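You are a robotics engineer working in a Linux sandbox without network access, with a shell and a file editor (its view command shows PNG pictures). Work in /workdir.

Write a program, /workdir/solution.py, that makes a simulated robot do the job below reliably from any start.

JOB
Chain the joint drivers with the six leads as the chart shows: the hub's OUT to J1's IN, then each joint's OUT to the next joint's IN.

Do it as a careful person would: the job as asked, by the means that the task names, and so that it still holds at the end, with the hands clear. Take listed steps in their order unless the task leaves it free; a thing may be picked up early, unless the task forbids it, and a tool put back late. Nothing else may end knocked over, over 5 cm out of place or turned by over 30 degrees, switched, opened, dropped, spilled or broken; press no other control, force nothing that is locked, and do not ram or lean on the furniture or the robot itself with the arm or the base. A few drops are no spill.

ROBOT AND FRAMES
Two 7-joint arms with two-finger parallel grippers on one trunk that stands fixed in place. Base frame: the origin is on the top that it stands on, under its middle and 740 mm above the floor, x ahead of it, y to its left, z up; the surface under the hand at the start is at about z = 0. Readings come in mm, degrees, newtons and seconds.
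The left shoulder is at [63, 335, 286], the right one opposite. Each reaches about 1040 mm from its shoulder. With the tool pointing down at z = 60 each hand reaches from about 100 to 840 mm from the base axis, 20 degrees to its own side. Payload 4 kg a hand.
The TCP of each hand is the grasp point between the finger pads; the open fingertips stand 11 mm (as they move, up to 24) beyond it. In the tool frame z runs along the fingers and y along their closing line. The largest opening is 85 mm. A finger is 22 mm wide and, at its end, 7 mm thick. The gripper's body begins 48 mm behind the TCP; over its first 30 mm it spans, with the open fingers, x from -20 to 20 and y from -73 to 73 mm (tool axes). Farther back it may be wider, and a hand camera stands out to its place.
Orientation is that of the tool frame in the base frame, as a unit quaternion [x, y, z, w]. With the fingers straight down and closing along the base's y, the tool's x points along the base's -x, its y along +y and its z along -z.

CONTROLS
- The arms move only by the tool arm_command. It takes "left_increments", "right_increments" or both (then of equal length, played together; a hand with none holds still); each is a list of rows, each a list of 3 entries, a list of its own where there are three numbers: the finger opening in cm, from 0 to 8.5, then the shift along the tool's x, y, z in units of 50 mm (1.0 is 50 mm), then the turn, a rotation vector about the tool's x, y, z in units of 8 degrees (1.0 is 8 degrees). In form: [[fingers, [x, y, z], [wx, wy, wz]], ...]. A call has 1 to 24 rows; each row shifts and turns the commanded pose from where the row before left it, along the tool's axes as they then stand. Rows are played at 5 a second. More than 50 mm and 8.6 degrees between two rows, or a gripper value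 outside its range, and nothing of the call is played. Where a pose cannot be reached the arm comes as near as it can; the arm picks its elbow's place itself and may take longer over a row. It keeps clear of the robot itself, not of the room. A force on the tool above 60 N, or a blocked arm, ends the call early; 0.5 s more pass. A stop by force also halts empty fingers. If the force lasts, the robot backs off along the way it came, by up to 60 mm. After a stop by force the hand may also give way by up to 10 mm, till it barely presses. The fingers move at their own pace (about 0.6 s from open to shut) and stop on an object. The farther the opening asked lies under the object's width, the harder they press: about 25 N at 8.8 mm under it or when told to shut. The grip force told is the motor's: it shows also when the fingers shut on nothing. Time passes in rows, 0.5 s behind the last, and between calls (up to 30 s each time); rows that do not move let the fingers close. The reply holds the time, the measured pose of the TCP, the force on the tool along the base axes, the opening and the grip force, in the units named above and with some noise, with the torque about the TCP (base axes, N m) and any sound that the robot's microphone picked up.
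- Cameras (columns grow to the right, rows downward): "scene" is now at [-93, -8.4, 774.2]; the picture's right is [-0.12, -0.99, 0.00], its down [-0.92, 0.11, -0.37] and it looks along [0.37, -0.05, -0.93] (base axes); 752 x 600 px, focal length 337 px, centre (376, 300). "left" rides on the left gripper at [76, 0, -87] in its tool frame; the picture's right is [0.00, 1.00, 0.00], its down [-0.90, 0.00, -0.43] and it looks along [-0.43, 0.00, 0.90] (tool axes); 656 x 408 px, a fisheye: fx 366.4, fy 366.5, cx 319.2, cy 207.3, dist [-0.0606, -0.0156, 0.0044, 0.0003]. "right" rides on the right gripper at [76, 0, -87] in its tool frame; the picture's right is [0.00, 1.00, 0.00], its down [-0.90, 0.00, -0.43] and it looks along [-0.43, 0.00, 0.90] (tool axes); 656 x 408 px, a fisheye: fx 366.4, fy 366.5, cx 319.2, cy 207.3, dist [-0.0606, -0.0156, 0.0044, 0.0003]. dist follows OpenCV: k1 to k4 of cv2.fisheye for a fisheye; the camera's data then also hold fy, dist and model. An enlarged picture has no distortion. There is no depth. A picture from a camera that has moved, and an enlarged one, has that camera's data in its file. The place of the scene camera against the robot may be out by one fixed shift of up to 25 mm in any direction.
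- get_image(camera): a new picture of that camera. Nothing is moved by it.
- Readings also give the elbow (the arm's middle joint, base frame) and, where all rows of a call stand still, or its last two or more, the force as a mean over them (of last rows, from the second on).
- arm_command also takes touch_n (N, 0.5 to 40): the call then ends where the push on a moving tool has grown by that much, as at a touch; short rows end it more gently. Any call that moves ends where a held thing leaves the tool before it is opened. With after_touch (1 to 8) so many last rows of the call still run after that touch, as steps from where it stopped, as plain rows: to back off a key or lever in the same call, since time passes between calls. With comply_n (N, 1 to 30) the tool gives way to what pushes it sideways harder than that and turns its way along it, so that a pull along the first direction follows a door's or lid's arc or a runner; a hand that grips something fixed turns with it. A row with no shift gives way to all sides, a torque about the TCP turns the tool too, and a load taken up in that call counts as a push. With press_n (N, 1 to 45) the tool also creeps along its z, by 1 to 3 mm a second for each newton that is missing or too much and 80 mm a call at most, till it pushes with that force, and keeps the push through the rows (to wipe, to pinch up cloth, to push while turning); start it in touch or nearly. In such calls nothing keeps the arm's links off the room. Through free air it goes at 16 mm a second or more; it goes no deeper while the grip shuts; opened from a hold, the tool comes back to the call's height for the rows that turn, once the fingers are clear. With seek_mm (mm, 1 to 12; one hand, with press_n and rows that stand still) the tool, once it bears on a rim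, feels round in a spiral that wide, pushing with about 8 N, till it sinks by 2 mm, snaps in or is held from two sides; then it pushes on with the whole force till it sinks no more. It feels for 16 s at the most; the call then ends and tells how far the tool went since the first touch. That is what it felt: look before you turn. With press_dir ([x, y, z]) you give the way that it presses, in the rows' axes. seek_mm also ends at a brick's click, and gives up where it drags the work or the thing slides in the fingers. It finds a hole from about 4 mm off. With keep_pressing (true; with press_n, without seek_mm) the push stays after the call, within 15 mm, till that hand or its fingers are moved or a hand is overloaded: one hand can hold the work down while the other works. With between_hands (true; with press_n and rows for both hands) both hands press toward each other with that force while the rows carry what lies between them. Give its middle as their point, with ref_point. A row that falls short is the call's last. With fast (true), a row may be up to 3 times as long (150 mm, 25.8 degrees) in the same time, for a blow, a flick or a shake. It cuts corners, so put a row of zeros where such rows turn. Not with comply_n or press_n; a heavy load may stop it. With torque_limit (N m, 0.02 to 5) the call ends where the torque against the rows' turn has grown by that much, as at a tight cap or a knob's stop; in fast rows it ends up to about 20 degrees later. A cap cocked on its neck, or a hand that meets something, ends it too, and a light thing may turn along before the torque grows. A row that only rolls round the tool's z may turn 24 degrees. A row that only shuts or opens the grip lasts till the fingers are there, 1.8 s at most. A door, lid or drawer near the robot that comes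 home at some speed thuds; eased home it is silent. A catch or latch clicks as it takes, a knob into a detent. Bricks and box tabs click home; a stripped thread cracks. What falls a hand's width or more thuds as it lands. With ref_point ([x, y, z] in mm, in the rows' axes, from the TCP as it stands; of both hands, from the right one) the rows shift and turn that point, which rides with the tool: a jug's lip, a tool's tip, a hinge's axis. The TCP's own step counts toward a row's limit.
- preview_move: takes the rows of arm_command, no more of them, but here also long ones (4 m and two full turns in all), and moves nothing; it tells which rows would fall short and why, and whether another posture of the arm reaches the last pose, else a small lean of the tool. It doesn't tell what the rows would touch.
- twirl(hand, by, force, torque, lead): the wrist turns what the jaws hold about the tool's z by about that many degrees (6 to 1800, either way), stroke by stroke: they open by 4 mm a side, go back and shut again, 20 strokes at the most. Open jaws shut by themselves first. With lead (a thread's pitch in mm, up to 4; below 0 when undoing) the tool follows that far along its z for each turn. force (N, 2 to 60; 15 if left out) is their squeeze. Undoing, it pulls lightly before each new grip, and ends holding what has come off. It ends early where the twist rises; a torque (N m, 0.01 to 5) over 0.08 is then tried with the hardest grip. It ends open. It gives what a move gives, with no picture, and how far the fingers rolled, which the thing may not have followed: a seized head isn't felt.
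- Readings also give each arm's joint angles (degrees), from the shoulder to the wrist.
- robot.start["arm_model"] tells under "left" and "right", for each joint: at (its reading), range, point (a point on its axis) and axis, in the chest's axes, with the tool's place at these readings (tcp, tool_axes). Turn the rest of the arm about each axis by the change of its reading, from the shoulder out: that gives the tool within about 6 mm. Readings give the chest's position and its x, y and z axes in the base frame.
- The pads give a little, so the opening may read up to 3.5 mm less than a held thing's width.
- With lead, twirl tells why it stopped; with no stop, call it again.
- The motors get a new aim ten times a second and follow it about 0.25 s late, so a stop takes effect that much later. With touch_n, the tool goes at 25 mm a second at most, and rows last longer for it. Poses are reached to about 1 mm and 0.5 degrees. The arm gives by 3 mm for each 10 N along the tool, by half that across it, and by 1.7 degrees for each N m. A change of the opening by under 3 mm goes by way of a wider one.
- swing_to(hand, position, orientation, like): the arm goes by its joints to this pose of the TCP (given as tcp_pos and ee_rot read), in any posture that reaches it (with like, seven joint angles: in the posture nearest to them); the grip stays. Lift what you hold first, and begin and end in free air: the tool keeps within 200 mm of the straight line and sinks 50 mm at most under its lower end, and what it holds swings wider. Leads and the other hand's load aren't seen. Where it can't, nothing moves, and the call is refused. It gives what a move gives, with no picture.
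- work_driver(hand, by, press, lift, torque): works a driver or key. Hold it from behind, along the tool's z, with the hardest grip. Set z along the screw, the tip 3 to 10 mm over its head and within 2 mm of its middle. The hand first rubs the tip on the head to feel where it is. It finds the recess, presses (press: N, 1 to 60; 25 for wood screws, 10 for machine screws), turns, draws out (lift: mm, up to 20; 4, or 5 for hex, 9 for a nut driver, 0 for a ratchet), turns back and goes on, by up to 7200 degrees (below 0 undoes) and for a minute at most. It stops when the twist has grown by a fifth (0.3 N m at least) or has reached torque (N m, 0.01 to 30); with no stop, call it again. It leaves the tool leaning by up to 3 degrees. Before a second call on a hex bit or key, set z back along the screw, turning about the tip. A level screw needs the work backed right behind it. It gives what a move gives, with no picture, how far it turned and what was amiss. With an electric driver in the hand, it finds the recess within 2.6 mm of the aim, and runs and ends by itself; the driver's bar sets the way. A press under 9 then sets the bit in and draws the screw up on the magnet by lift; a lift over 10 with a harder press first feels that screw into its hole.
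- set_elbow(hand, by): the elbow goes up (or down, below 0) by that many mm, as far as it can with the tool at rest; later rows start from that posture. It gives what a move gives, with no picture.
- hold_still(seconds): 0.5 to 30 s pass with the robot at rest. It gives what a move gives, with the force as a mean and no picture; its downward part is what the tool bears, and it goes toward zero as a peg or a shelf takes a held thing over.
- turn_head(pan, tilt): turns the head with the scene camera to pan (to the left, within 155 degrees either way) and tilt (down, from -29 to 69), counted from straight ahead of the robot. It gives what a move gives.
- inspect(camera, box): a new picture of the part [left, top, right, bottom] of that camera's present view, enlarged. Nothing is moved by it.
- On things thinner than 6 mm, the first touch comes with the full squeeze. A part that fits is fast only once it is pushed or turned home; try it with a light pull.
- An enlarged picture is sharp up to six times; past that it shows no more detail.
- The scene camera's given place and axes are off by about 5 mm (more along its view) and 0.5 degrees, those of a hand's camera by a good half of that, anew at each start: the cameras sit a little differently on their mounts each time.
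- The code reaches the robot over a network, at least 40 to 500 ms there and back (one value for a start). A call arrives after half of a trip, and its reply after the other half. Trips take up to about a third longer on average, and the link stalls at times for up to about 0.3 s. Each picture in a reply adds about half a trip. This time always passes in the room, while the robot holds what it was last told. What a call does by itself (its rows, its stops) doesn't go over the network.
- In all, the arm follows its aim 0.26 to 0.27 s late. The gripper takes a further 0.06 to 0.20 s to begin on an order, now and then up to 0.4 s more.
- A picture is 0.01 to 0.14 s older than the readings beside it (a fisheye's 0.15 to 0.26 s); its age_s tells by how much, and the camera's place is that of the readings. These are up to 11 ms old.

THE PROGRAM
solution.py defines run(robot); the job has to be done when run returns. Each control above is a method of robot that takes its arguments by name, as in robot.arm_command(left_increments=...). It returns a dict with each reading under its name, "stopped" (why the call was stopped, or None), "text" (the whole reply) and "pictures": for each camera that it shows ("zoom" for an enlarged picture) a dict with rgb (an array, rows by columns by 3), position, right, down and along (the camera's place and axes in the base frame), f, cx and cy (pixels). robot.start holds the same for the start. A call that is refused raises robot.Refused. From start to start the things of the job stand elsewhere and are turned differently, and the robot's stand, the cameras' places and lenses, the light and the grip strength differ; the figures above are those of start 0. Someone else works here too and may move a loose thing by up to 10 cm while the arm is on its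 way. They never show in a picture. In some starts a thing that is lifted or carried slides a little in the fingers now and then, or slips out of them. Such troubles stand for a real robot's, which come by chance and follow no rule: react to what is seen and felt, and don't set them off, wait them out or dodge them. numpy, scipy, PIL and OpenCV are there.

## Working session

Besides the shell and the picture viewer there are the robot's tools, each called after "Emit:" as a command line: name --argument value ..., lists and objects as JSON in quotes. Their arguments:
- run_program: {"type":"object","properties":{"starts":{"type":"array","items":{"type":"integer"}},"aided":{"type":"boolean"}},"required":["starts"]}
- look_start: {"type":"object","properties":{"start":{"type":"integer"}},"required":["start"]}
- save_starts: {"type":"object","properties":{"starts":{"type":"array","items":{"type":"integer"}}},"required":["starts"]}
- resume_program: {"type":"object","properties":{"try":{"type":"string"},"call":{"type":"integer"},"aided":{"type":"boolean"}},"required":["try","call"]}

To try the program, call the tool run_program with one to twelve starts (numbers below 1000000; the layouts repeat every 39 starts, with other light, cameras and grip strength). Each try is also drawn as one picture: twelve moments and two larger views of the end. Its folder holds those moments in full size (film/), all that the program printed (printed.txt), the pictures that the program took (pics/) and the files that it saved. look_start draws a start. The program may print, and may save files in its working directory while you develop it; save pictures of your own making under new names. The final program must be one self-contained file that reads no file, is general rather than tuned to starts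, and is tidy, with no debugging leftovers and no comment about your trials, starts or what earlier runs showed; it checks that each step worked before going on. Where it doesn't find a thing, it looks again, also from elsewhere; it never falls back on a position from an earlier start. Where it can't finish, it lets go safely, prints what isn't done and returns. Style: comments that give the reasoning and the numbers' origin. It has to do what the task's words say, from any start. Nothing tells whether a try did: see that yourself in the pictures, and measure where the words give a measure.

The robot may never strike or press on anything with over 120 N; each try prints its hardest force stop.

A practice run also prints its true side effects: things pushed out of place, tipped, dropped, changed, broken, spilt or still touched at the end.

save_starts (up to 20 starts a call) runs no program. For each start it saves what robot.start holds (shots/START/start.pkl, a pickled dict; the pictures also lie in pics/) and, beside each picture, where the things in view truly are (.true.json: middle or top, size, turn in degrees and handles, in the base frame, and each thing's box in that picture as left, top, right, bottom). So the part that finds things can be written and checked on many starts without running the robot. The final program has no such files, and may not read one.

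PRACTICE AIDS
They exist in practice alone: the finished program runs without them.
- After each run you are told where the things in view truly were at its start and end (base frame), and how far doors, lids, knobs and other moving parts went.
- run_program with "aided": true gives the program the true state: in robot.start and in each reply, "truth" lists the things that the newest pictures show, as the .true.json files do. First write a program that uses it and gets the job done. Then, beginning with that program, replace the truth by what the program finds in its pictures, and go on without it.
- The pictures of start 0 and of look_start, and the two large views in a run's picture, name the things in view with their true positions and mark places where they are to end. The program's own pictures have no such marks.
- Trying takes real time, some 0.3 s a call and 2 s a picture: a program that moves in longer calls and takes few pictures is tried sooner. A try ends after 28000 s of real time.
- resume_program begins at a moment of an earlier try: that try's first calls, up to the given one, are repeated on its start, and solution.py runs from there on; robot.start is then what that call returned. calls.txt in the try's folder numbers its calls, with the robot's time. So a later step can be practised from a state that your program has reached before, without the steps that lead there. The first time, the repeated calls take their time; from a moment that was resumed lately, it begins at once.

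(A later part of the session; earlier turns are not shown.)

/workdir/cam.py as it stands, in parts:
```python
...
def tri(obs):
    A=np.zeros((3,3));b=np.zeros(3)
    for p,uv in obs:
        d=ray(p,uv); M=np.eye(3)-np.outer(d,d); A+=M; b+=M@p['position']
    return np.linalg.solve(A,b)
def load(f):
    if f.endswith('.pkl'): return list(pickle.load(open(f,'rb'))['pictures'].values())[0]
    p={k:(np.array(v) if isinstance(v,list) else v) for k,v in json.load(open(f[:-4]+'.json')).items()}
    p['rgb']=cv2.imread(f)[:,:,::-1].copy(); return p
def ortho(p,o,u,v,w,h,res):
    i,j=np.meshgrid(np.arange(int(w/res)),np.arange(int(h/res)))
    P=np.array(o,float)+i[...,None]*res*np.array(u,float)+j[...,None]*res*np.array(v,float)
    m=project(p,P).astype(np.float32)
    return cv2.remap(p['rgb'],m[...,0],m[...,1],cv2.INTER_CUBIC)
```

View /workdir/tmp/a.jpg

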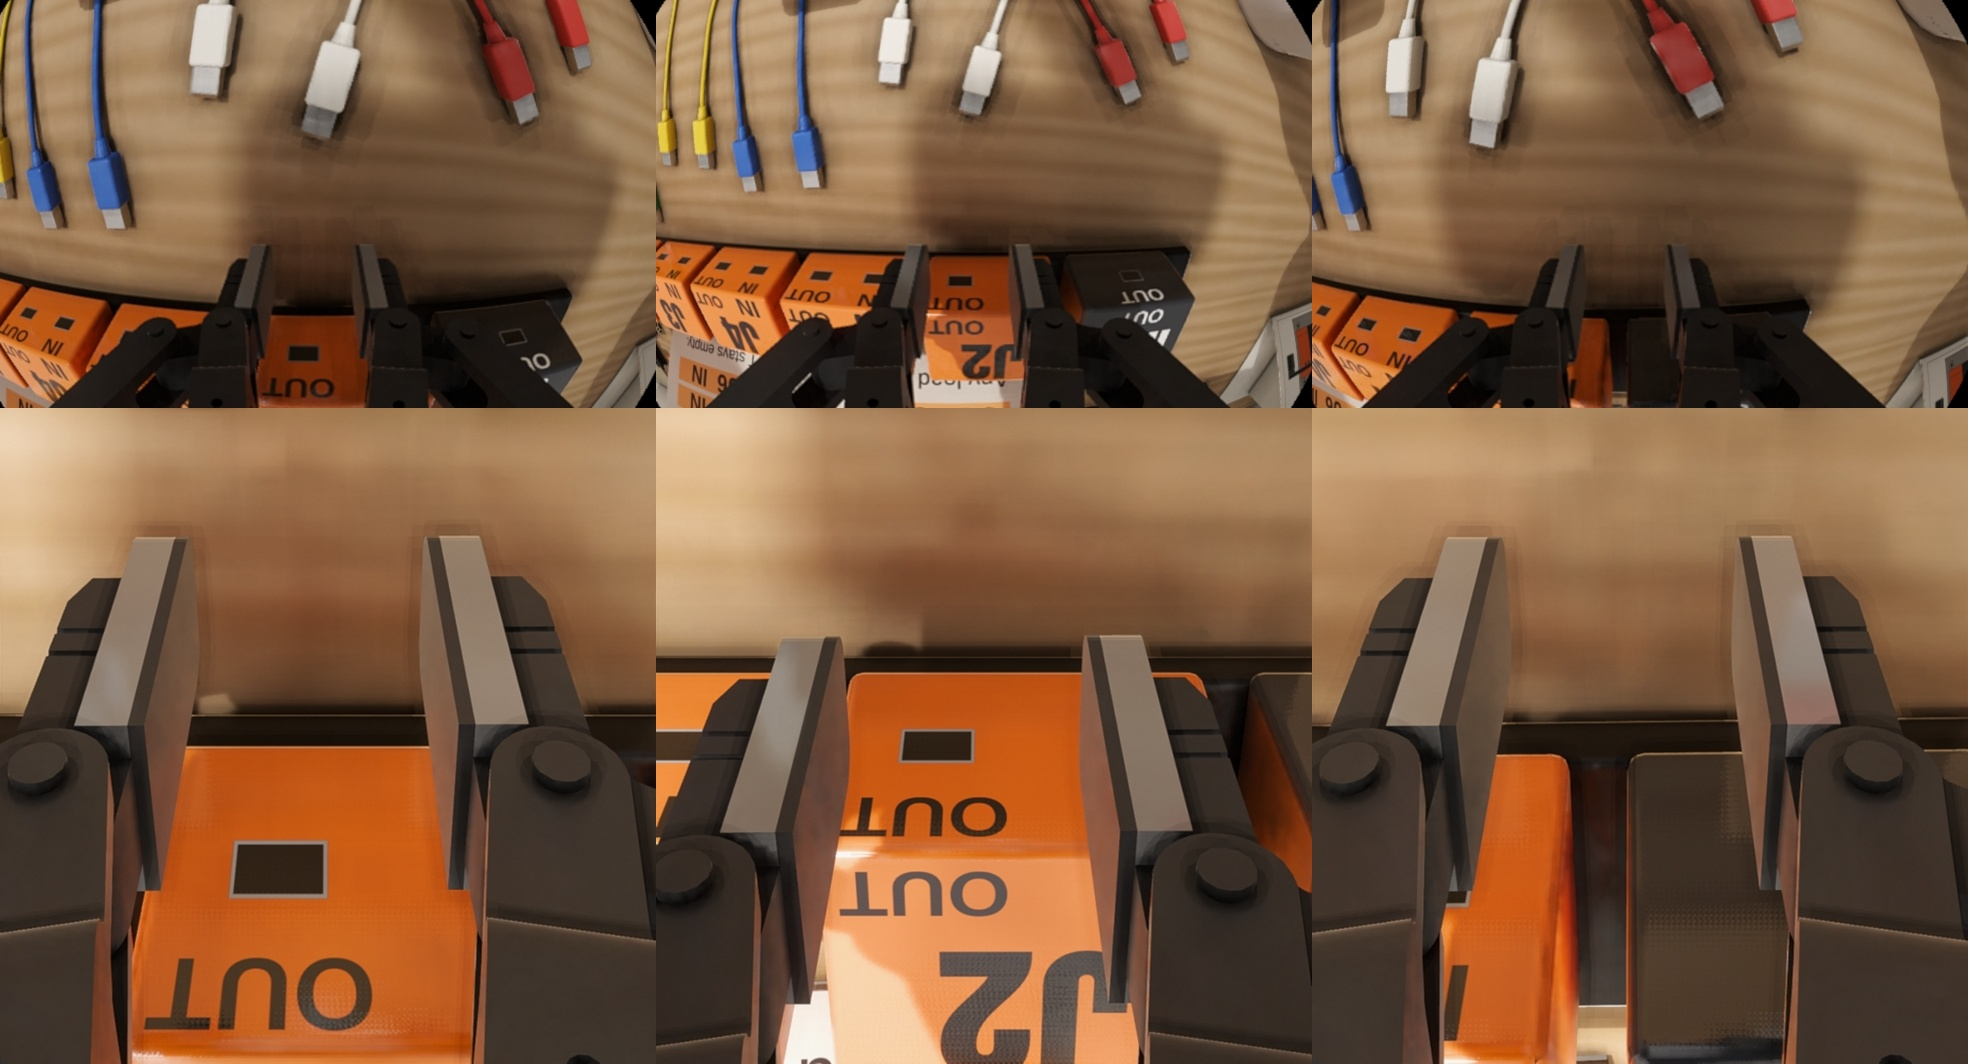

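```bash
cd /workdir; python3 - <<'E'
from cam import *
d='runs/005_start0/'
a=load(d+'a0z.pkl'); b=load(d+'a1z.pkl')
np.set_printoptions(precision=2,suppress=True)
for ua,ub in [((233,840-408),(902-656,729-408)),((327,840-408),(974-656,729-408)),((229,898-408),(899-656,762-408)),((328,898-408),(974-656,762-408)),]:
    print(tri([(a,ua),(b,ub)]))
P=tri([(a,(279,869-408)),(b,(937-656,745.5-408))]);print(P)
# finger geometry in tool frame
from scipy.spatial.transform import Rotation as Rot
r=pickle.load(open(d+'a0.pkl','rb'))
ims=[]
for n in ['005_start0/a1.pkl','004_start0/l1.pkl','004_start0/z0.pkl']:
    p=load('runs/'+n)
    im=ortho(p,[P[0],260,90],[0,-1,0],[0,0,-1],450,100,0.25).copy()
    for y in range(260,-190,-10): cv2.line(im,(int((260-y)*4),0),(int((260-y)*4),10 if y%50 else 25),(255,255,255),1)
    for z in range(90,-10,-10): cv2.line(im,(0,int((90-z)*4)),(25,int((90-z)*4)),(255,255,255),1)
    ims.append(im)
cv2.imwrite('tmp/a.jpg',np.vstack(ims)[:,:,::-1])
E
```

```text
[270.04  84.1   31.55]
[269.99  98.48  31.52]
[269.44  84.38  42.7 ]
[269.36  98.58  42.71]
[269.61  91.35  37.38]
```

View /workdir/tmp/a.jpg

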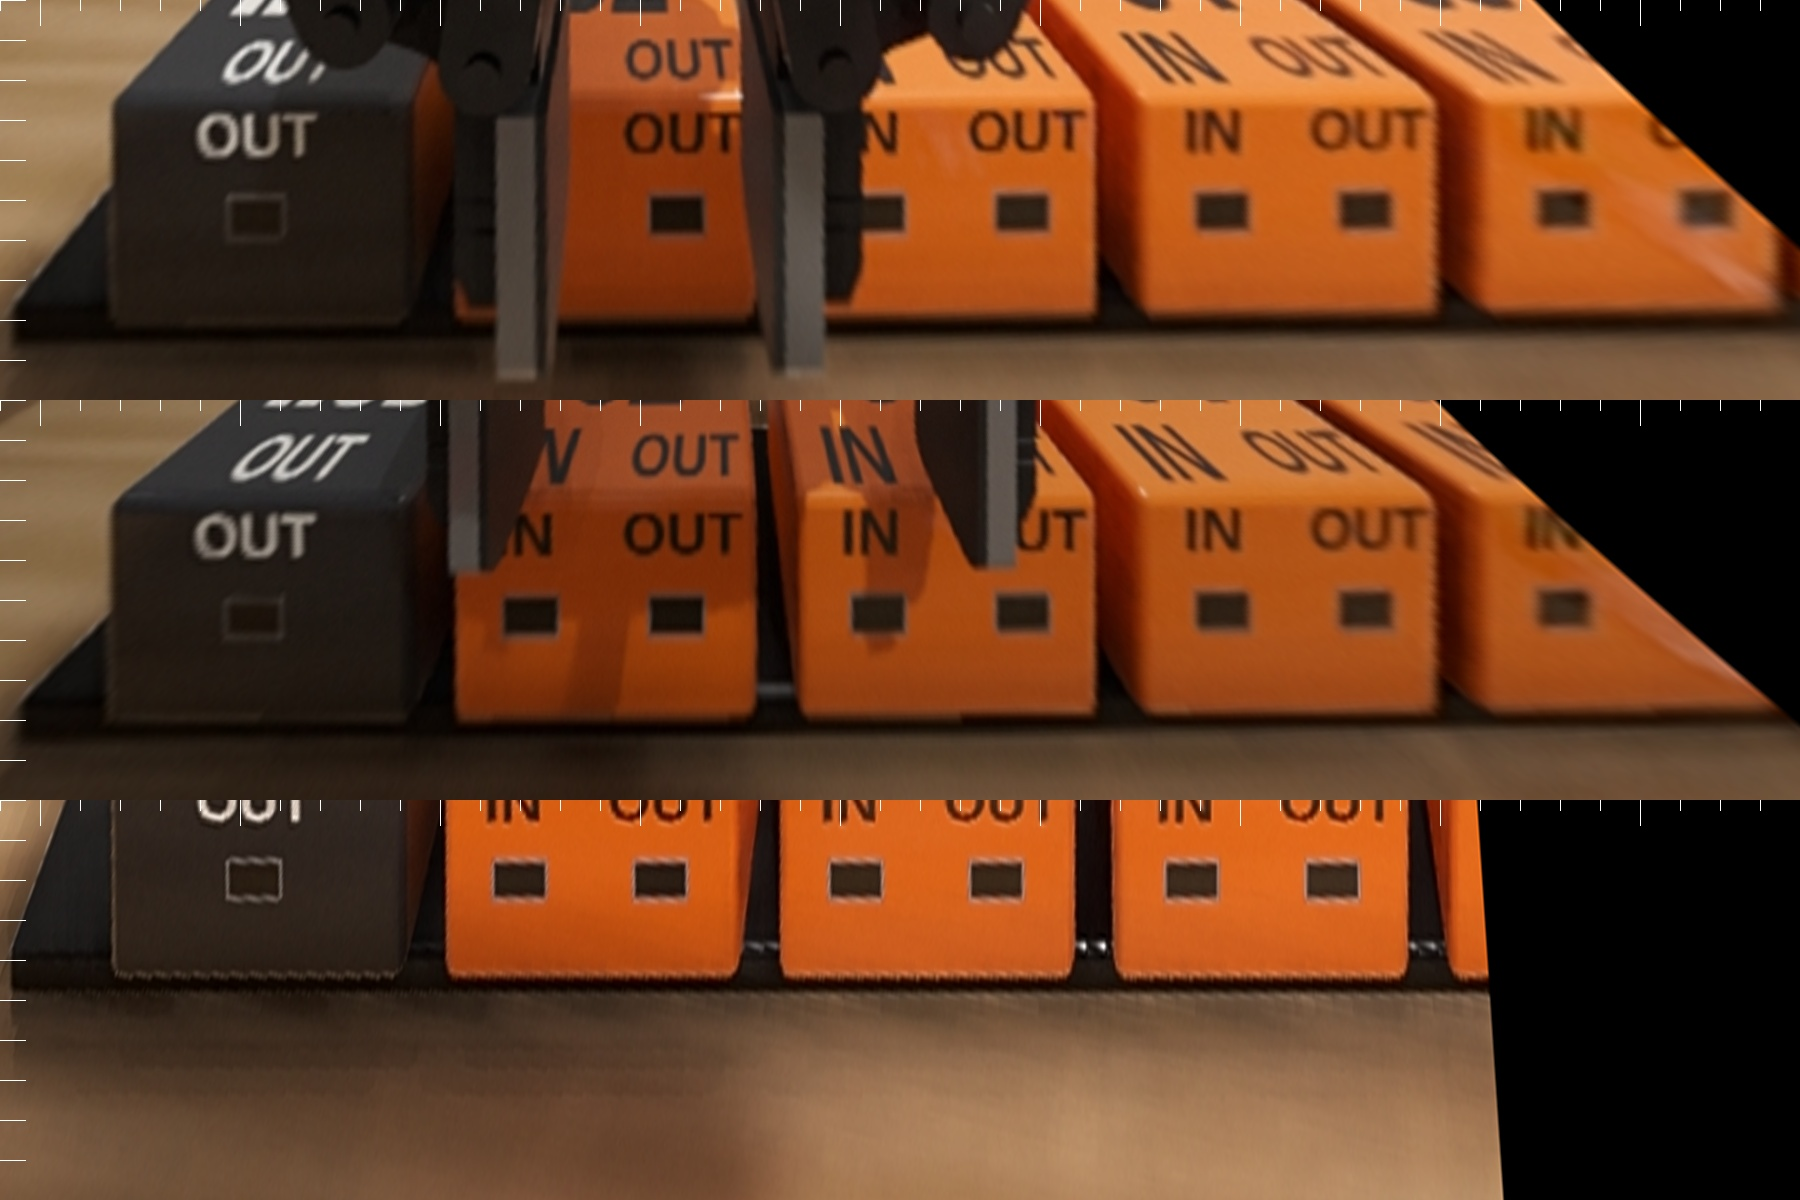

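```bash
cd /workdir; python3 - <<'E'
from cam import *
p=load('runs/004_start0/l3z.pkl')
a=np.radians(-9); u=np.array([np.cos(a),np.sin(a),0]); v=np.array([np.sin(a),-np.cos(a),0])
im=ortho(p,np.array([138,59,13])-45*u-20*v,u,v,90,40,0.1).copy()
for k in range(0,90,1): cv2.line(im,(k*10,0),(k*10,8 if k%5 else 20),(255,255,0),1)
for k in range(0,40,1): cv2.line(im,(0,k*10),(8 if k%5 else 20,k*10),(255,255,0),1)
r=load('runs/004_start0/r1.pkl')['rgb'][0:300,350:656]
r=cv2.resize(r,(408,400))
cv2.imwrite('tmp/a.jpg',np.hstack([im,r])[:,:,::-1])
E
cat > lib1.py <<'E'
import numpy as np, cv2, pickle, time
from scipy.spatial.transform import Rotation as Rot
np.set_printoptions(precision=1,suppress=True,linewidth=200)
DOWN = np.diag([-1.0, 1.0, -1.0])
def Rz(a): return Rot.from_euler('z', a, degrees=True).as_matrix()
def Ry(a): return Rot.from_euler('y', a, degrees=True).as_matrix()
def Rx(a): return Rot.from_euler('x', a, degrees=True).as_matrix()
class Bot:
    def __init__(s, robot):
        s.r = robot; s.last = robot.start; s.grip = {h: min(8.5,robot.start[h+'_grip_width']/10) for h in ('left','right')}
        s.cmd={h:s.pose(h) for h in s.grip}
    def pose(s, h):
        return np.array(s.last[h+'_tcp_pos'], float), Rot.from_quat(s.last[h+'_ee_rot']).as_matrix()
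    def rows(s, h, p1, R1, step=40, turn=7):
        p0, R0 = s.cmd[h]
        p1=np.array(p1,float)
        rv = Rot.from_matrix(R0.T @ R1).as_rotvec()
        n = max(1, int(np.ceil(max(np.linalg.norm(p1-p0)/step, np.degrees(np.linalg.norm(rv))/turn))))
        out=[]; R=R0
        for i in range(n):
            out.append([s.grip[h], (R.T@(p1-p0)/n/50).tolist(), (np.degrees(rv)/n/8).tolist()])
            R = R @ Rot.from_rotvec(rv/n).as_matrix()
        return out
    def show(s,h,tag=''):
        p,R = s.pose(h); l=s.last
        print(tag,h,'cmd',s.cmd[h][0],'at',p,'rerr',np.degrees(Rot.from_matrix(R@s.cmd[h][1].T).as_rotvec()),l['stopped'],'F',l[h+'_contact_force'],'T',l[h+'_ft_torque'],'w',l[h+'_grip_width'],l[h+'_finger_force'],'q',np.round(l[h+'_joint angles']),'t',l['t'])
        known=('t','left_','right_','chest','head','left joints','right joints')
        for ln in l['text'].split('\n'):
            if not (ln.startswith(known[1:]) or ln.startswith('t:')): print('    |',ln)
    def move(s, h, p1, R1, step=40, turn=7, **kw):
        rows = s.rows(h,p1,R1,step,turn)
        for i in range(0,len(rows),24):
            s.last = s.r.arm_command(**{h+'_increments': rows[i:i+24]}, **kw)
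            if s.last['stopped']: break
        s.cmd[h]=(np.array(p1,float),R1)
        s.show(h,'move')
        if s.last['stopped']: s.cmd[h]=s.pose(h)
        return s.last
    def swing(s,h,p,R,like=None):
        kw={} if like is None else {'like':list(like)}
        try:
            s.last=s.r.swing_to(hand=h,position=[float(x) for x in p],orientation=Rot.from_matrix(R).as_quat().tolist(),**kw)
            s.cmd[h]=(np.array(p,float),R); s.show(h,'swing')
        except s.r.Refused as e: print('refused',e)
    def preview(s,h,p,R):
        r=s.r.preview_move(**{h+'_increments':s.rows(h,p,R,4000,720)})
        print('preview',h,p,r['text'],[k for k in r if k!='text'])
    def fingers(s,h,w,n=4):
        s.grip[h]=w/10
        s.last = s.r.arm_command(**{h+'_increments': [[w/10,[0,0,0],[0,0,0]]]*n})
        s.show(h,'fingers')
    def pic(s,cam,name,box=None):
        r = s.r.get_image(camera=cam) if box is None else s.r.inspect(camera=cam,box=box)
        pickle.dump(r,open(name+'.pkl','wb'))
        p=list(r['pictures'].values())[0]
        cv2.imwrite(name+'.png',p['rgb'][:,:,::-1])
        return r
E
cat lib1.py > solution.py; cat >> solution.py <<'E'
def run(robot):
    b=Bot(robot)
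    b.move('right',[350,-400,300],DOWN)
    b.move('left',[400,0,330],DOWN)
    b.move('left',[200,0,250],DOWN)
    for p in ([200,0,30],[120,0,30],[84,11,25],[100,200,25],[100,-150,25],[150,-300,25],[255,-339,55]):
        b.preview('left',p,DOWN)
    R=Rz(2)@DOWN
    b.grip['left']=3.0
    b.move('left',[195,-1,60],R)
    b.pic('left','b0',[220,150,420,350])
    b.move('left',[195,-1,25],R,touch_n=5)
    b.fingers('left',0,5)
    b.pic('left','b1',[240,200,400,360])
    b.move('left',[195,-1,60],R)
    r=b.pic('left','b2',[240,200,400,360])
    print([t for t in r['truth'] if 'blue' in t['name']])
    b.move('left',[230,41,55.5],DOWN)
    r=b.pic('left','b3',[240,200,400,360])
    print([t for t in r['truth'] if 'blue' in t['name']])
    b.move('left',[237,41,55.5],DOWN)
    r=b.pic('left','b4',[240,200,400,360])
    b.move('left',[256,41,55.5],DOWN,step=2,touch_n=5)
    r=b.pic('left','b5',[240,200,400,360])
    print([t for t in r['truth'] if 'blue' in t['name']])
    b.pic('scene','b6')
E
```

```text
(no output)
```

Emit:
run_program --starts '[0]' --aided true

```text
start 0: the program ran to its end; ended at 27 s after 24 calls; force stops 0; side effects: bus blue lead a is still touched; picture: runs/006_start0/film.png
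truly, at the start (base frame, mm): red lead middle [40.0, 149.0, 6.0]; red plug middle [115.0, 219.0, 7.0], turned -66.0 degrees; red plug middle [147.0, 184.0, 7.0], turned -61.0 degrees; white lead middle [47.0, 111.0, 3.0]; white plug middle [157.0, 106.0, 7.0], turned -106.0 degrees; white plug middle [138.0, 59.0, 7.0], turned -99.0 degrees; blue lead middle [95.0, -31.0, 3.0]; blue plug middle [199.0, -1.0, 7.0], turned -88.0 degrees; blue plug middle [201.0, -53.0, 7.0], turned -88.0 degrees; yellow lead middle [74.0, -109.0, 3.0]; yellow plug middle [181.0, -95.0, 7.0], turned -97.0 degrees; yellow plug middle [175.0, -147.0, 7.0], turned -97.0 degrees; green lead middle [122.0, -219.0, 3.0]; green plug middle [228.0, -199.0, 7.0], turned -94.0 degrees; green plug middle [225.0, -251.0, 7.0], turned -94.0 degrees; purple lead middle [123.0, -362.0, 3.0]
truly, at the end (base frame, mm): red lead middle [40.0, 149.0, 6.0]; red plug middle [115.0, 219.0, 7.0], turned -66.0 degrees; red plug middle [147.0, 184.0, 7.0], turned -61.0 degrees; white lead middle [47.0, 111.0, 3.0]; white plug middle [157.0, 106.0, 7.0], turned -106.0 degrees; white plug middle [138.0, 59.0, 7.0], turned -99.0 degrees; blue lead middle [124.0, 20.0, 12.0]; blue plug middle [244.0, 42.0, 37.0], turned -90.0 degrees; blue plug middle [203.0, -53.0, 7.0], turned -106.0 degrees; yellow lead middle [74.0, -109.0, 3.0]; yellow plug middle [181.0, -95.0, 7.0], turned -97.0 degrees; yellow plug middle [175.0, -147.0, 7.0], turned -97.0 degrees; green lead middle [122.0, -219.0, 3.0]; green plug middle [228.0, -199.0, 7.0], turned -94.0 degrees; green plug middle [225.0, -251.0, 7.0], turned -94.0 degrees; purple lead middle [123.0, -362.0, 3.0]
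6.1  -1.2  24.9] rerr [ 0.1  0.1 -0.2] None F [0.2, 0.3, -1.1] T [0.0, 0.03, -0.02] w 15.3 25.1 q [ 57.  37. -14. 123.  22.  23.  89.] t 17.3
move left cmd [195.  -1.  60.] at [195.4   0.8  59.7] rerr [ 0.   0.  -0.2] None F [0.1, -1.0, -1.2] T [0.02, -0.01, 0.02] w 15.3 24.7 q [ 55.  32. -16. 122.  18.  28.  93.] t 19.1
[{'name': 'blue lead', 'centre': [96.0, -30.0, 13.0], 'corners': [[30.0, -14.0, 5.0], [30.0, -51.0, 2.0], [179.0, -54.0, 7.0], [177.0, 0.0, 41.0]], 'top_z': 41.0}, {'name': 'blue plug', 'centre': [199.0, 1.0, 41.0], 'size': [15.0, 13.0, 48.0], 'yaw': -88.0, 'tilt': 90, 'foot_top_z': [34.0, 48.0]}, {'name': 'blue plug', 'centre': [201.0, -53.0, 7.0], 'size': [15.0, 13.0, 48.0], 'yaw': -88.0, 'tilt': 90, 'foot_top_z': [0.0, 13.0]}]
move left cmd [230.   41.   55.5] at [230.1  40.8  54.6] rerr [ 0.1  0.1 -0.1] None F [0.3, 0.4, 0.8] T [-0.02, 0.0, 0.0] w 15.3 24.9 q [ 46.  31. -17. 126.  20.  26. 100.] t 21.1
[{'name': 'blue lead', 'centre': [117.0, 14.0, 11.0], 'corners': [[49.0, 10.0, 2.0], [181.0, -48.0, 7.0], [212.0, 40.0, 36.0], [62.0, 49.0, 5.0]], 'top_z': 36.0}, {'name': 'blue plug', 'centre': [234.0, 40.0, 36.0], 'size': [15.0, 13.0, 48.0], 'yaw': -90.0, 'tilt': 90, 'foot_top_z': [30.0, 43.0]}, {'name': 'blue plug', 'centre': [203.0, -53.0, 7.0], 'size': [15.0, 13.0, 48.0], 'yaw': -103.0, 'tilt': 90, 'foot_top_z': [0.0, 13.0]}]
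move left cmd [237.   41.   55.5] at [237.5  41.   54.8] rerr [ 0.2  0.  -0.1] None F [0.1, -0.1, -0.4] T [-0.04, -0.01, -0.02] w 15.3 24.8 q [ 45.  32. -17. 125.  21.  26. 101.] t 22.9
move left cmd [256.   41.   55.5] at [240.7  41.6  54.9] rerr [ 0.2  0.  -0.1] stopped in row 5 (left hand): the force on the tool changed by as much as was asked; the commanded pose now lies on the row's line, as far along as the tool got F [-1.1, -0.6, 0.5] T [0.02, 0.02, -0.02] w 14.8 24.5 q [ 45.  32. -18. 125.  21.  26. 102.] t 25.5
    | stopped in row 5 (left hand): the force on the tool changed by as much as was asked; the commanded pose now lies on the row's line, as far along as the tool got
[{'name': 'blue lead', 'centre': [124.0, 20.0, 12.0], 'corners': [[56.0, 22.0, 2.0], [182.0, -47.0, 7.0], [222.0, 42.0, 37.0], [74.0, 60.0, 5.0]], 'top_z': 37.0}, {'name': 'blue plug', 'centre': [244.0, 42.0, 37.0], 'size': [15.0, 13.0, 48.0], 'yaw': -90.0, 'tilt': 90, 'foot_top_z': [30.0, 43.0]}, {'name': 'blue plug', 'centre': [203.0, -53.0, 7.0], 'size': [15.0, 13.0, 48.0], 'yaw': -106.0, 'tilt': 90, 'foot_top_z': [0.0, 13.0]}]
```

```bash
cd /workdir/runs/006_start0; cat printed.txt; python3 - <<'E'
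import cv2,numpy as np
ims=[cv2.imread(f'b{n}.png') for n in range(6)]
cv2.imwrite('/workdir/tmp/b.jpg',np.vstack([np.hstack(ims[i:i+3]) for i in (0,3)]))
E
```

```text
move right cmd [ 350. -400.  300.] at [ 349.5 -402.   298.5] rerr [ 0.  -0.2  0. ] None F [-0.9, -0.4, 0.3] T [0.05, -0.01, -0.01] w 85.2 0.1 q [  77.   13.  108.  110.  -13.   74. -145.] t 1.4
move left cmd [400.   0. 330.] at [401.8  -0.3 328. ] rerr [0. 0. 0.] None F [0.9, 0.1, -0.1] T [0.01, 0.05, 0.03] w 85.1 0.0 q [ 32.  24. -19.  73.   8.  84. 130.] t 4.0
move left cmd [200.   0. 250.] at [199.4   0.7 248.3] rerr [ 0.1 -0.2  0.1] None F [-0.1, 0.5, 0.4] T [0.0, 0.01, 0.01] w 85.1 0.1 q [ 45.  12. -27. 106.   6.  64. 106.] t 6.2
preview left [200, 0, 30] every row is in reach ['stopped', 'every row is in reach', 'truth', 'pictures']
preview left [120, 0, 30] every row is in reach ['stopped', 'every row is in reach', 'truth', 'pictures']
preview left [84, 11, 25] left hand would fall short: row 1 (row 1: the arm would meet the robot's body; short by 35.0 mm and 0.0 degrees; no clear posture reaches the last pose from here; it does with the tool turned by [-15.0, 0.0, 0.0] degrees about the base axes) ['stopped', 'left hand would fall short', 'truth', 'pictures']
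preview left [100, 200, 25] left hand would fall short: row 1 (row 1: joint 4 at its end (1 is at the shoulder); short by 99.0 mm and 0.0 degrees; no clear posture reaches the last pose from here; it does with the tool turned by [0.0, 30.0, 0.0] degrees about the base axes) ['stopped', 'left hand would fall short', 'truth', 'pictures']
preview left [100, -150, 25] every row is in reach ['stopped', 'every row is in reach', 'truth', 'pictures']
preview left [150, -300, 25] left hand would fall short: row 1 (row 1: the arm would meet the other arm; short by 71.0 mm and 0.0 degrees; no clear posture reaches the last pose from here; it does with the tool turned by [-30.0, 0.0, 0.0] degrees about the base axes) ['stopped', 'left hand would fall short', 'truth', 'pictures']
preview left [255, -339, 55] every row is in reach ['stopped', 'every row is in reach', 'truth', 'pictures']
move left cmd [195.  -1.  60.] at [196.2  -1.8  59.1] rerr [ 0.2  0.1 -0.2] None F [-0.1, -0.3, 0.5] T [-0.05, -0.01, 0.02] w 29.4 0.0 q [ 54.  32. -18. 121.  19.  29.  92.] t 11.1
move left cmd [195.  -1.  25.] at [196.   -1.1  24.9] rerr [ 0.1  0.1 -0.2] None F [0.2, -0.1, 0.4] T [0.01, 0.0, 0.04] w 29.4 0.1 q [ 57.  37. -14. 123.  22.  23.  89.] t 15.0
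fingers left cmd [195.  -1.  25.] at [196.1  -1.2  24.9] rerr [ 0.1  0.1 -0.2] None F [0.2, 0.3, -1.1] T [0.0, 0.03, -0.02] w 15.3 25.1 q [ 57.  37. -14. 123.  22.  23.  89.] t 17.3
move left cmd [195.  -1.  60.] at [195.4   0.8  59.7] rerr [ 0.   0.  -0.2] None F [0.1, -1.0, -1.2] T [0.02, -0.01, 0.02] w 15.3 24.7 q [ 55.  32. -16. 122.  18.  28.  93.] t 19.1
[{'name': 'blue lead', 'centre': [96.0, -30.0, 13.0], 'corners': [[30.0, -14.0, 5.0], [30.0, -51.0, 2.0], [179.0, -54.0, 7.0], [177.0, 0.0, 41.0]], 'top_z': 41.0}, {'name': 'blue plug', 'centre': [199.0, 1.0, 41.0], 'size': [15.0, 13.0, 48.0], 'yaw': -88.0, 'tilt': 90, 'foot_top_z': [34.0, 48.0]}, {'name': 'blue plug', 'centre': [201.0, -53.0, 7.0], 'size': [15.0, 13.0, 48.0], 'yaw': -88.0, 'tilt': 90, 'foot_top_z': [0.0, 13.0]}]
move left cmd [230.   41.   55.5] at [230.1  40.8  54.6] rerr [ 0.1  0.1 -0.1] None F [0.3, 0.4, 0.8] T [-0.02, 0.0, 0.0] w 15.3 24.9 q [ 46.  31. -17. 126.  20.  26. 100.] t 21.1
[{'name': 'blue lead', 'centre': [117.0, 14.0, 11.0], 'corners': [[49.0, 10.0, 2.0], [181.0, -48.0, 7.0], [212.0, 40.0, 36.0], [62.0, 49.0, 5.0]], 'top_z': 36.0}, {'name': 'blue plug', 'centre': [234.0, 40.0, 36.0], 'size': [15.0, 13.0, 48.0], 'yaw': -90.0, 'tilt': 90, 'foot_top_z': [30.0, 43.0]}, {'name': 'blue plug', 'centre': [203.0, -53.0, 7.0], 'size': [15.0, 13.0, 48.0], 'yaw': -103.0, 'tilt': 90, 'foot_top_z': [0.0, 13.0]}]
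move left cmd [237.   41.   55.5] at [237.5  41.   54.8] rerr [ 0.2  0.  -0.1] None F [0.1, -0.1, -0.4] T [-0.04, -0.01, -0.02] w 15.3 24.8 q [ 45.  32. -17. 125.  21.  26. 101.] t 22.9
move left cmd [256.   41.   55.5] at [240.7  41.6  54.9] rerr [ 0.2  0.  -0.1] stopped in row 5 (left hand): the force on the tool changed by as much as was asked; the commanded pose now lies on the row's line, as far along as the tool got F [-1.1, -0.6, 0.5] T [0.02, 0.02, -0.02] w 14.8 24.5 q [ 45.  32. -18. 125.  21.  26. 102.] t 25.5
    | stopped in row 5 (left hand): the force on the tool changed by as much as was asked; the commanded pose now lies on the row's line, as far along as the tool got
[{'name': 'blue lead', 'centre': [124.0, 20.0, 12.0], 'corners': [[56.0, 22.0, 2.0], [182.0, -47.0, 7.0], [222.0, 42.0, 37.0], [74.0, 60.0, 5.0]], 'top_z': 37.0}, {'name': 'blue plug', 'centre': [244.0, 42.0, 37.0], 'size': [15.0, 13.0, 48.0], 'yaw': -90.0, 'tilt': 90, 'foot_top_z': [30.0, 43.0]}, {'name': 'blue plug', 'centre': [203.0, -53.0, 7.0], 'size': [15.0, 13.0, 48.0], 'yaw': -106.0, 'tilt': 90, 'foot_top_z': [0.0, 13.0]}]
```

View /workdir/tmp/a.jpg

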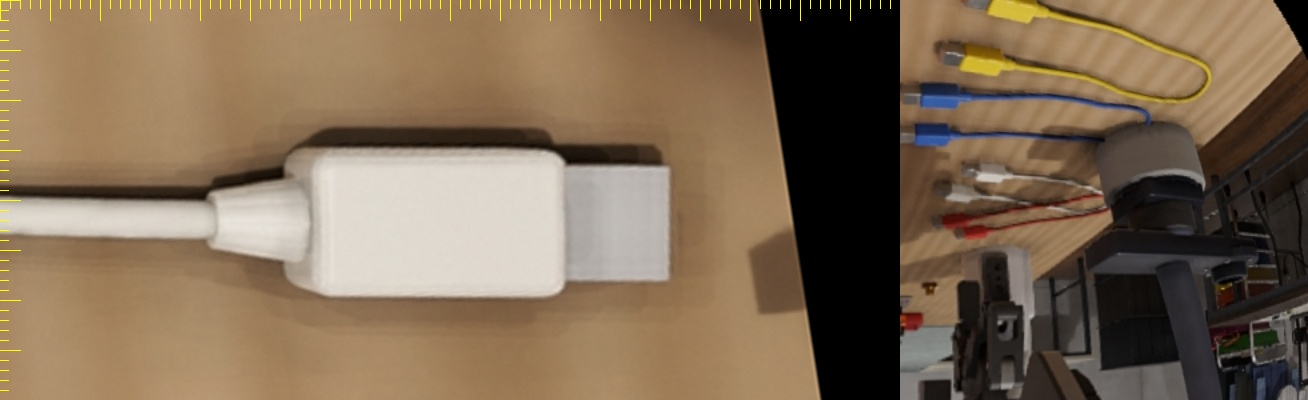

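View /workdir/tmp/b.jpg

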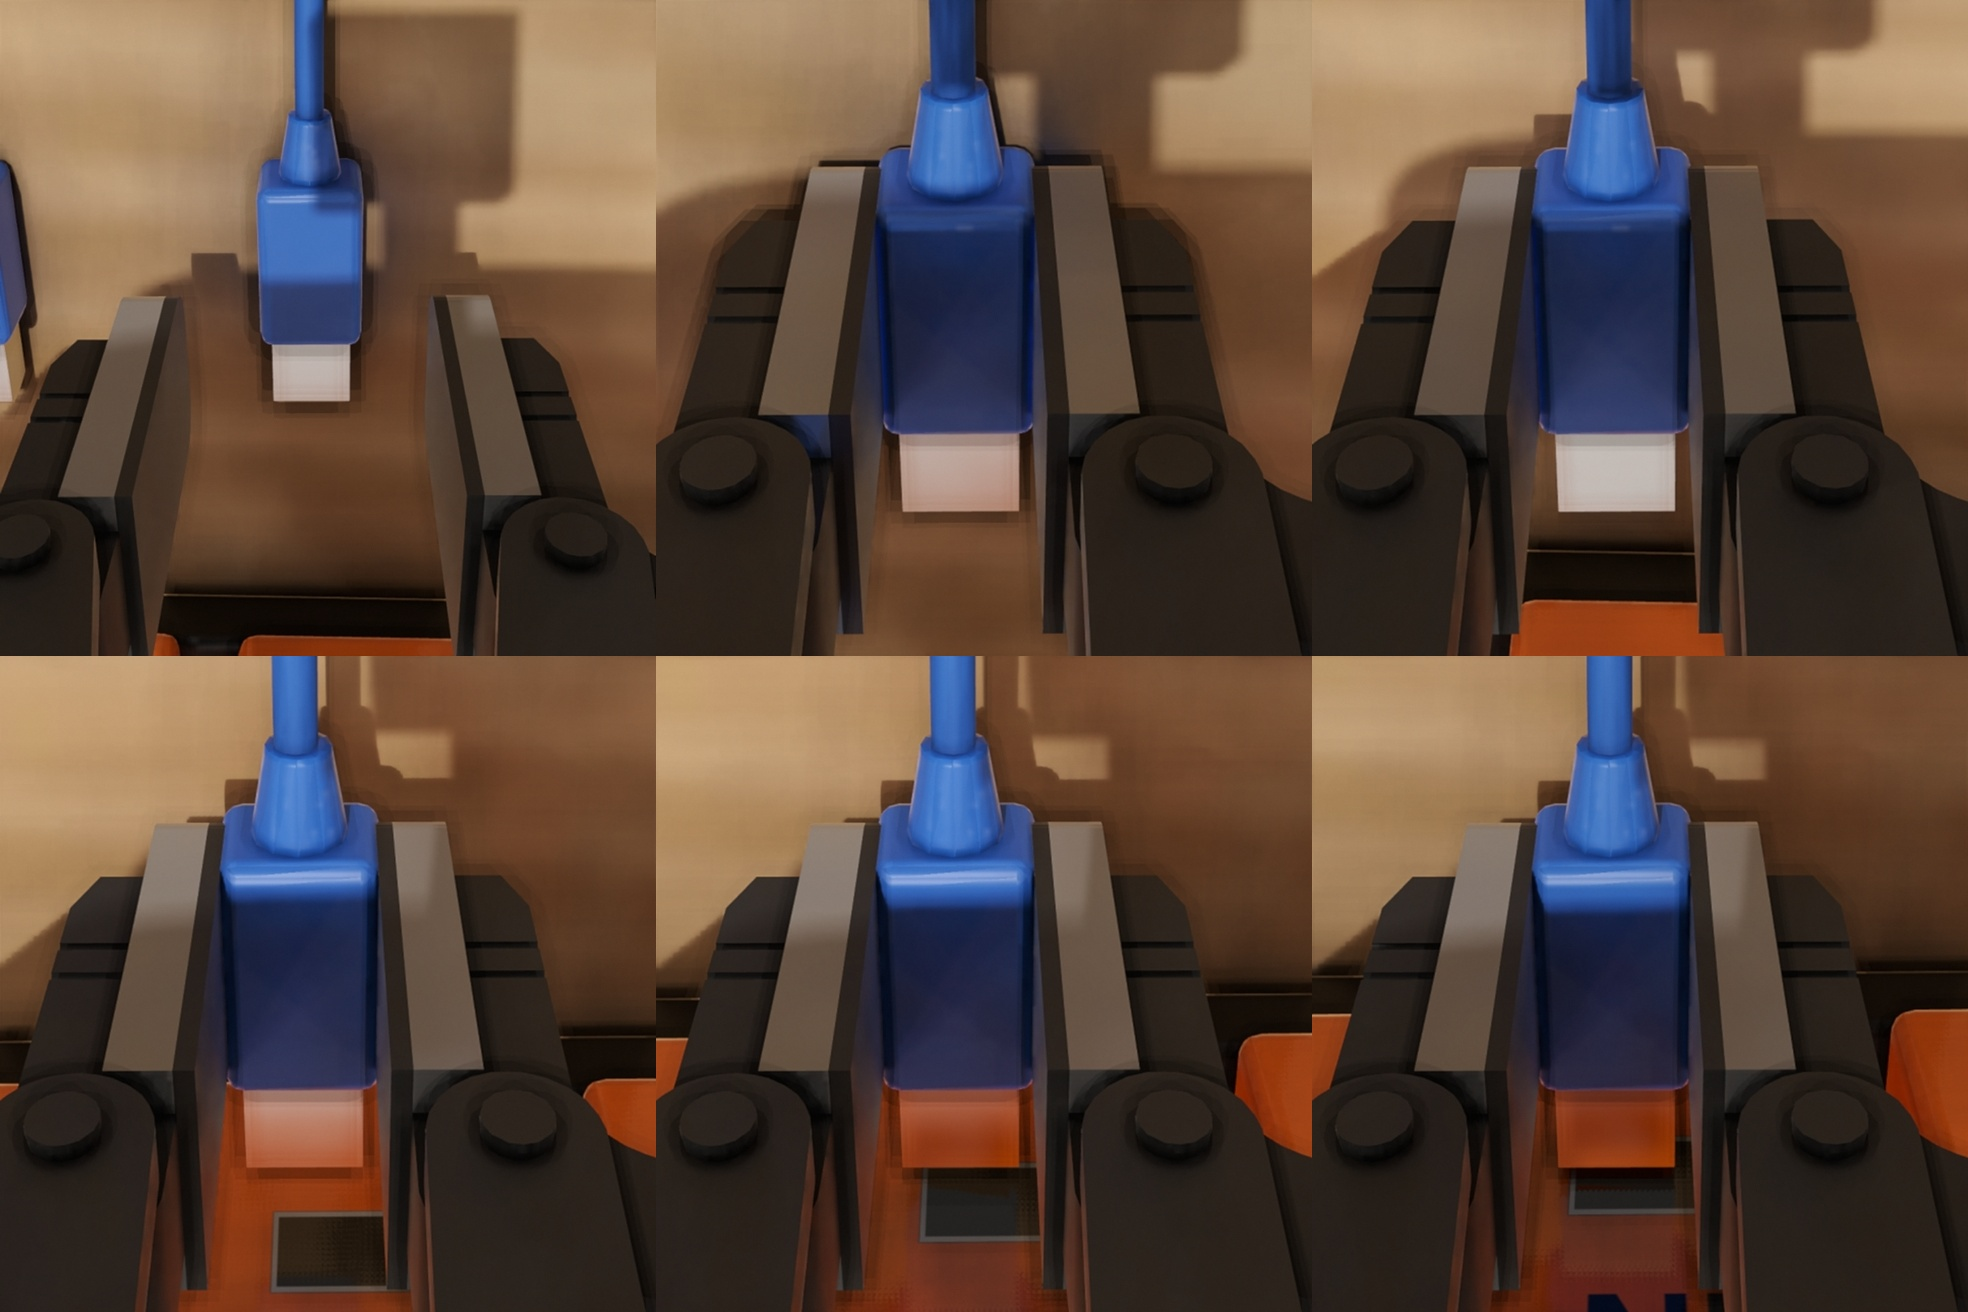

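```bash
cd /workdir; tail -4 runs/006_start0/calls.txt; cat lib1.py > solution.py; cat >> solution.py <<'E'
def run(robot):
    b=Bot(robot)
    b.grip['left']=0
    def tr(r): print('   ',[(t['centre'],t['yaw'],t['tilt']) for t in r['truth'] if 'blue plug' in t['name']])
    b.move('left',[237,43.5,58.5],DOWN)
    b.pic('left','b0',[240,200,400,360])
    for x in (240,242,244,246,248,250,252,254,256,258):
        b.move('left',[x,43.5,58.5],DOWN,step=1)
        if b.last['left_contact_force'][0]<-25: break
    tr(b.pic('left','b1',[240,200,400,360]))
    for x in (253,251,250,249,248,246,244,237):
        b.move('left',[x,43.5,58.5],DOWN,step=1)
    tr(b.pic('left','b2',[240,200,400,360]))
E
```

```text
21 23.3 s inspect
22 25.5 s arm_command
23 25.9 s inspect
24 26.5 s get_image
```

Emit:
resume_program --try "runs/006_start0" --call 22 --aided true

```text
start 0: the program ran to its end; ended at 53 s after 22 calls; force stops 0; side effects: bus blue lead a is still touched; picture: runs/007_start0/film.png
truly, at the start (base frame, mm): red lead middle [40.0, 149.0, 6.0]; red plug middle [115.0, 219.0, 7.0], turned -66.0 degrees; red plug middle [147.0, 184.0, 7.0], turned -61.0 degrees; white lead middle [47.0, 111.0, 3.0]; white plug middle [157.0, 106.0, 7.0], turned -106.0 degrees; white plug middle [138.0, 59.0, 7.0], turned -99.0 degrees; blue lead middle [95.0, -31.0, 3.0]; blue plug middle [199.0, -1.0, 7.0], turned -88.0 degrees; blue plug middle [201.0, -53.0, 7.0], turned -88.0 degrees; yellow lead middle [74.0, -109.0, 3.0]; yellow plug middle [181.0, -95.0, 7.0], turned -97.0 degrees; yellow plug middle [175.0, -147.0, 7.0], turned -97.0 degrees; green lead middle [122.0, -219.0, 3.0]; green plug middle [228.0, -199.0, 7.0], turned -94.0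 degrees; green plug middle [225.0, -251.0, 7.0], turned -94.0 degrees; purple lead middle [123.0, -362.0, 3.0]
truly, at the end (base frame, mm): red lead middle [40.0, 149.0, 6.0]; red plug middle [115.0, 219.0, 7.0], turned -66.0 degrees; red plug middle [147.0, 184.0, 7.0], turned -61.0 degrees; white lead middle [47.0, 111.0, 3.0]; white plug middle [157.0, 106.0, 7.0], turned -106.0 degrees; white plug middle [138.0, 59.0, 7.0], turned -100.0 degrees; blue lead middle [126.0, 25.0, 13.0]; blue plug middle [241.0, 42.0, 42.0], turned -90.0 degrees; blue plug middle [205.0, -54.0, 7.0], turned -114.0 degrees; yellow lead middle [74.0, -109.0, 3.0]; yellow plug middle [181.0, -95.0, 7.0], turned -97.0 degrees; yellow plug middle [175.0, -147.0, 7.0], turned -97.0 degrees; green lead middle [122.0, -219.0, 3.0]; green plug middle [228.0, -199.0, 7.0], turned -94.0 degrees; green plug middle [225.0, -251.0, 7.0], turned -94.0 degrees; purple lead middle [123.0, -362.0, 3.0]
t [247.1  43.8  58.5] rerr [ 0.3  0.2 -0.1] None F [-7.0, 2.5, -0.8] T [0.05, 0.12, 0.04] w 14.9 24.8 q [ 43.  31. -18. 124.  20.  28. 103.] t 34.7
move left cmd [252.   43.5  58.5] at [247.9  43.9  58.5] rerr [ 0.3  0.3 -0.2] None F [-8.3, 0.7, -1.7] T [0.02, 0.18, -0.01] w 14.9 24.6 q [ 43.  31. -18. 124.  20.  28. 103.] t 36.0
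move left cmd [254.   43.5  58.5] at [249.1  43.9  58.4] rerr [ 0.3  0.5 -0.3] None F [-12.1, 0.4, 1.4] T [0.0, 0.16, 0.0] w 14.9 25.0 q [ 42.  32. -18. 124.  20.  28. 104.] t 37.3
move left cmd [256.   43.5  58.5] at [251.4  44.   58.2] rerr [ 0.3  0.3 -0.2] None F [-9.6, 1.0, 0.6] T [0.05, 0.15, 0.02] w 14.9 24.7 q [ 42.  32. -18. 124.  20.  28. 104.] t 38.6
move left cmd [258.   43.5  58.5] at [252.5  43.5  58.3] rerr [ 0.5  0.3 -0.1] None F [-9.7, 2.7, 1.3] T [0.05, 0.08, 0.04] w 14.9 24.8 q [ 42.  32. -18. 124.  20.  28. 104.] t 40.0
    [([256.0, 44.0, 40.0], -90.0, 89), ([204.0, -54.0, 7.0], -111.0, 90)]
move left cmd [253.   43.5  58.5] at [252.6  43.5  58.2] rerr [0.3 0.  0. ] None F [-1.2, 2.6, -1.7] T [0.05, 0.07, 0.08] w 14.9 25.0 q [ 43.  32. -18. 124.  21.  28. 103.] t 42.6
move left cmd [251.   43.5  58.5] at [252.5  43.5  58.2] rerr [ 0.2 -0.2  0.2] None F [2.6, 3.0, -2.7] T [0.03, 0.03, 0.03] w 14.9 24.6 q [ 43.  31. -18. 124.  21.  28. 103.] t 43.9
move left cmd [250.   43.5  58.5] at [252.5  43.4  58.1] rerr [ 0.2 -0.3  0.3] None F [4.4, 3.9, -4.2] T [0.02, 0.02, 0.04] w 14.9 24.9 q [ 43.  31. -18. 124.  21.  27. 103.] t 45.0
move left cmd [249.   43.5  58.5] at [252.5  43.4  58.1] rerr [ 0.2 -0.3  0.3] None F [5.7, 2.0, -4.0] T [0.06, 0.01, 0.05] w 14.9 25.0 q [ 43.  31. -18. 124.  21.  27. 102.] t 46.2
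move left cmd [248.   43.5  58.5] at [252.4  43.3  58.1] rerr [ 0.2 -0.5  0.5] None F [9.1, 5.1, -4.6] T [0.08, -0.05, 0.12] w 14.9 25.0 q [ 44.  31. -17. 124.  21.  27. 102.] t 47.4
move left cmd [246.   43.5  58.5] at [251.2  43.5  58. ] rerr [ 0.1 -0.6  0.5] None F [10.0, 4.0, -4.6] T [0.07, -0.05, 0.08] w 14.9 24.8 q [ 44.  31. -17. 124.  21.  27. 102.] t 48.7
move left cmd [244.   43.5  58.5] at [250.1  43.6  58. ] rerr [ 0.1 -0.6  0.5] None F [9.0, 3.9, -5.4] T [0.06, -0.07, 0.09] w 14.9 25.1 q [ 44.  31. -17. 124.  21.  27. 102.] t 50.0
move left cmd [237.   43.5  58.5] at [237.   41.5  59.7] rerr [ 0.1 -0.2  0. ] None F [0.2, -0.6, 0.5] T [-0.02, 0.0, 0.02] w 14.9 25.4 q [ 45.  31. -18. 125.  21.  27. 101.] t 52.4
    | heard: pop
    [([241.0, 42.0, 42.0], -90.0, 89), ([205.0, -54.0, 7.0], -114.0, 90)]
```

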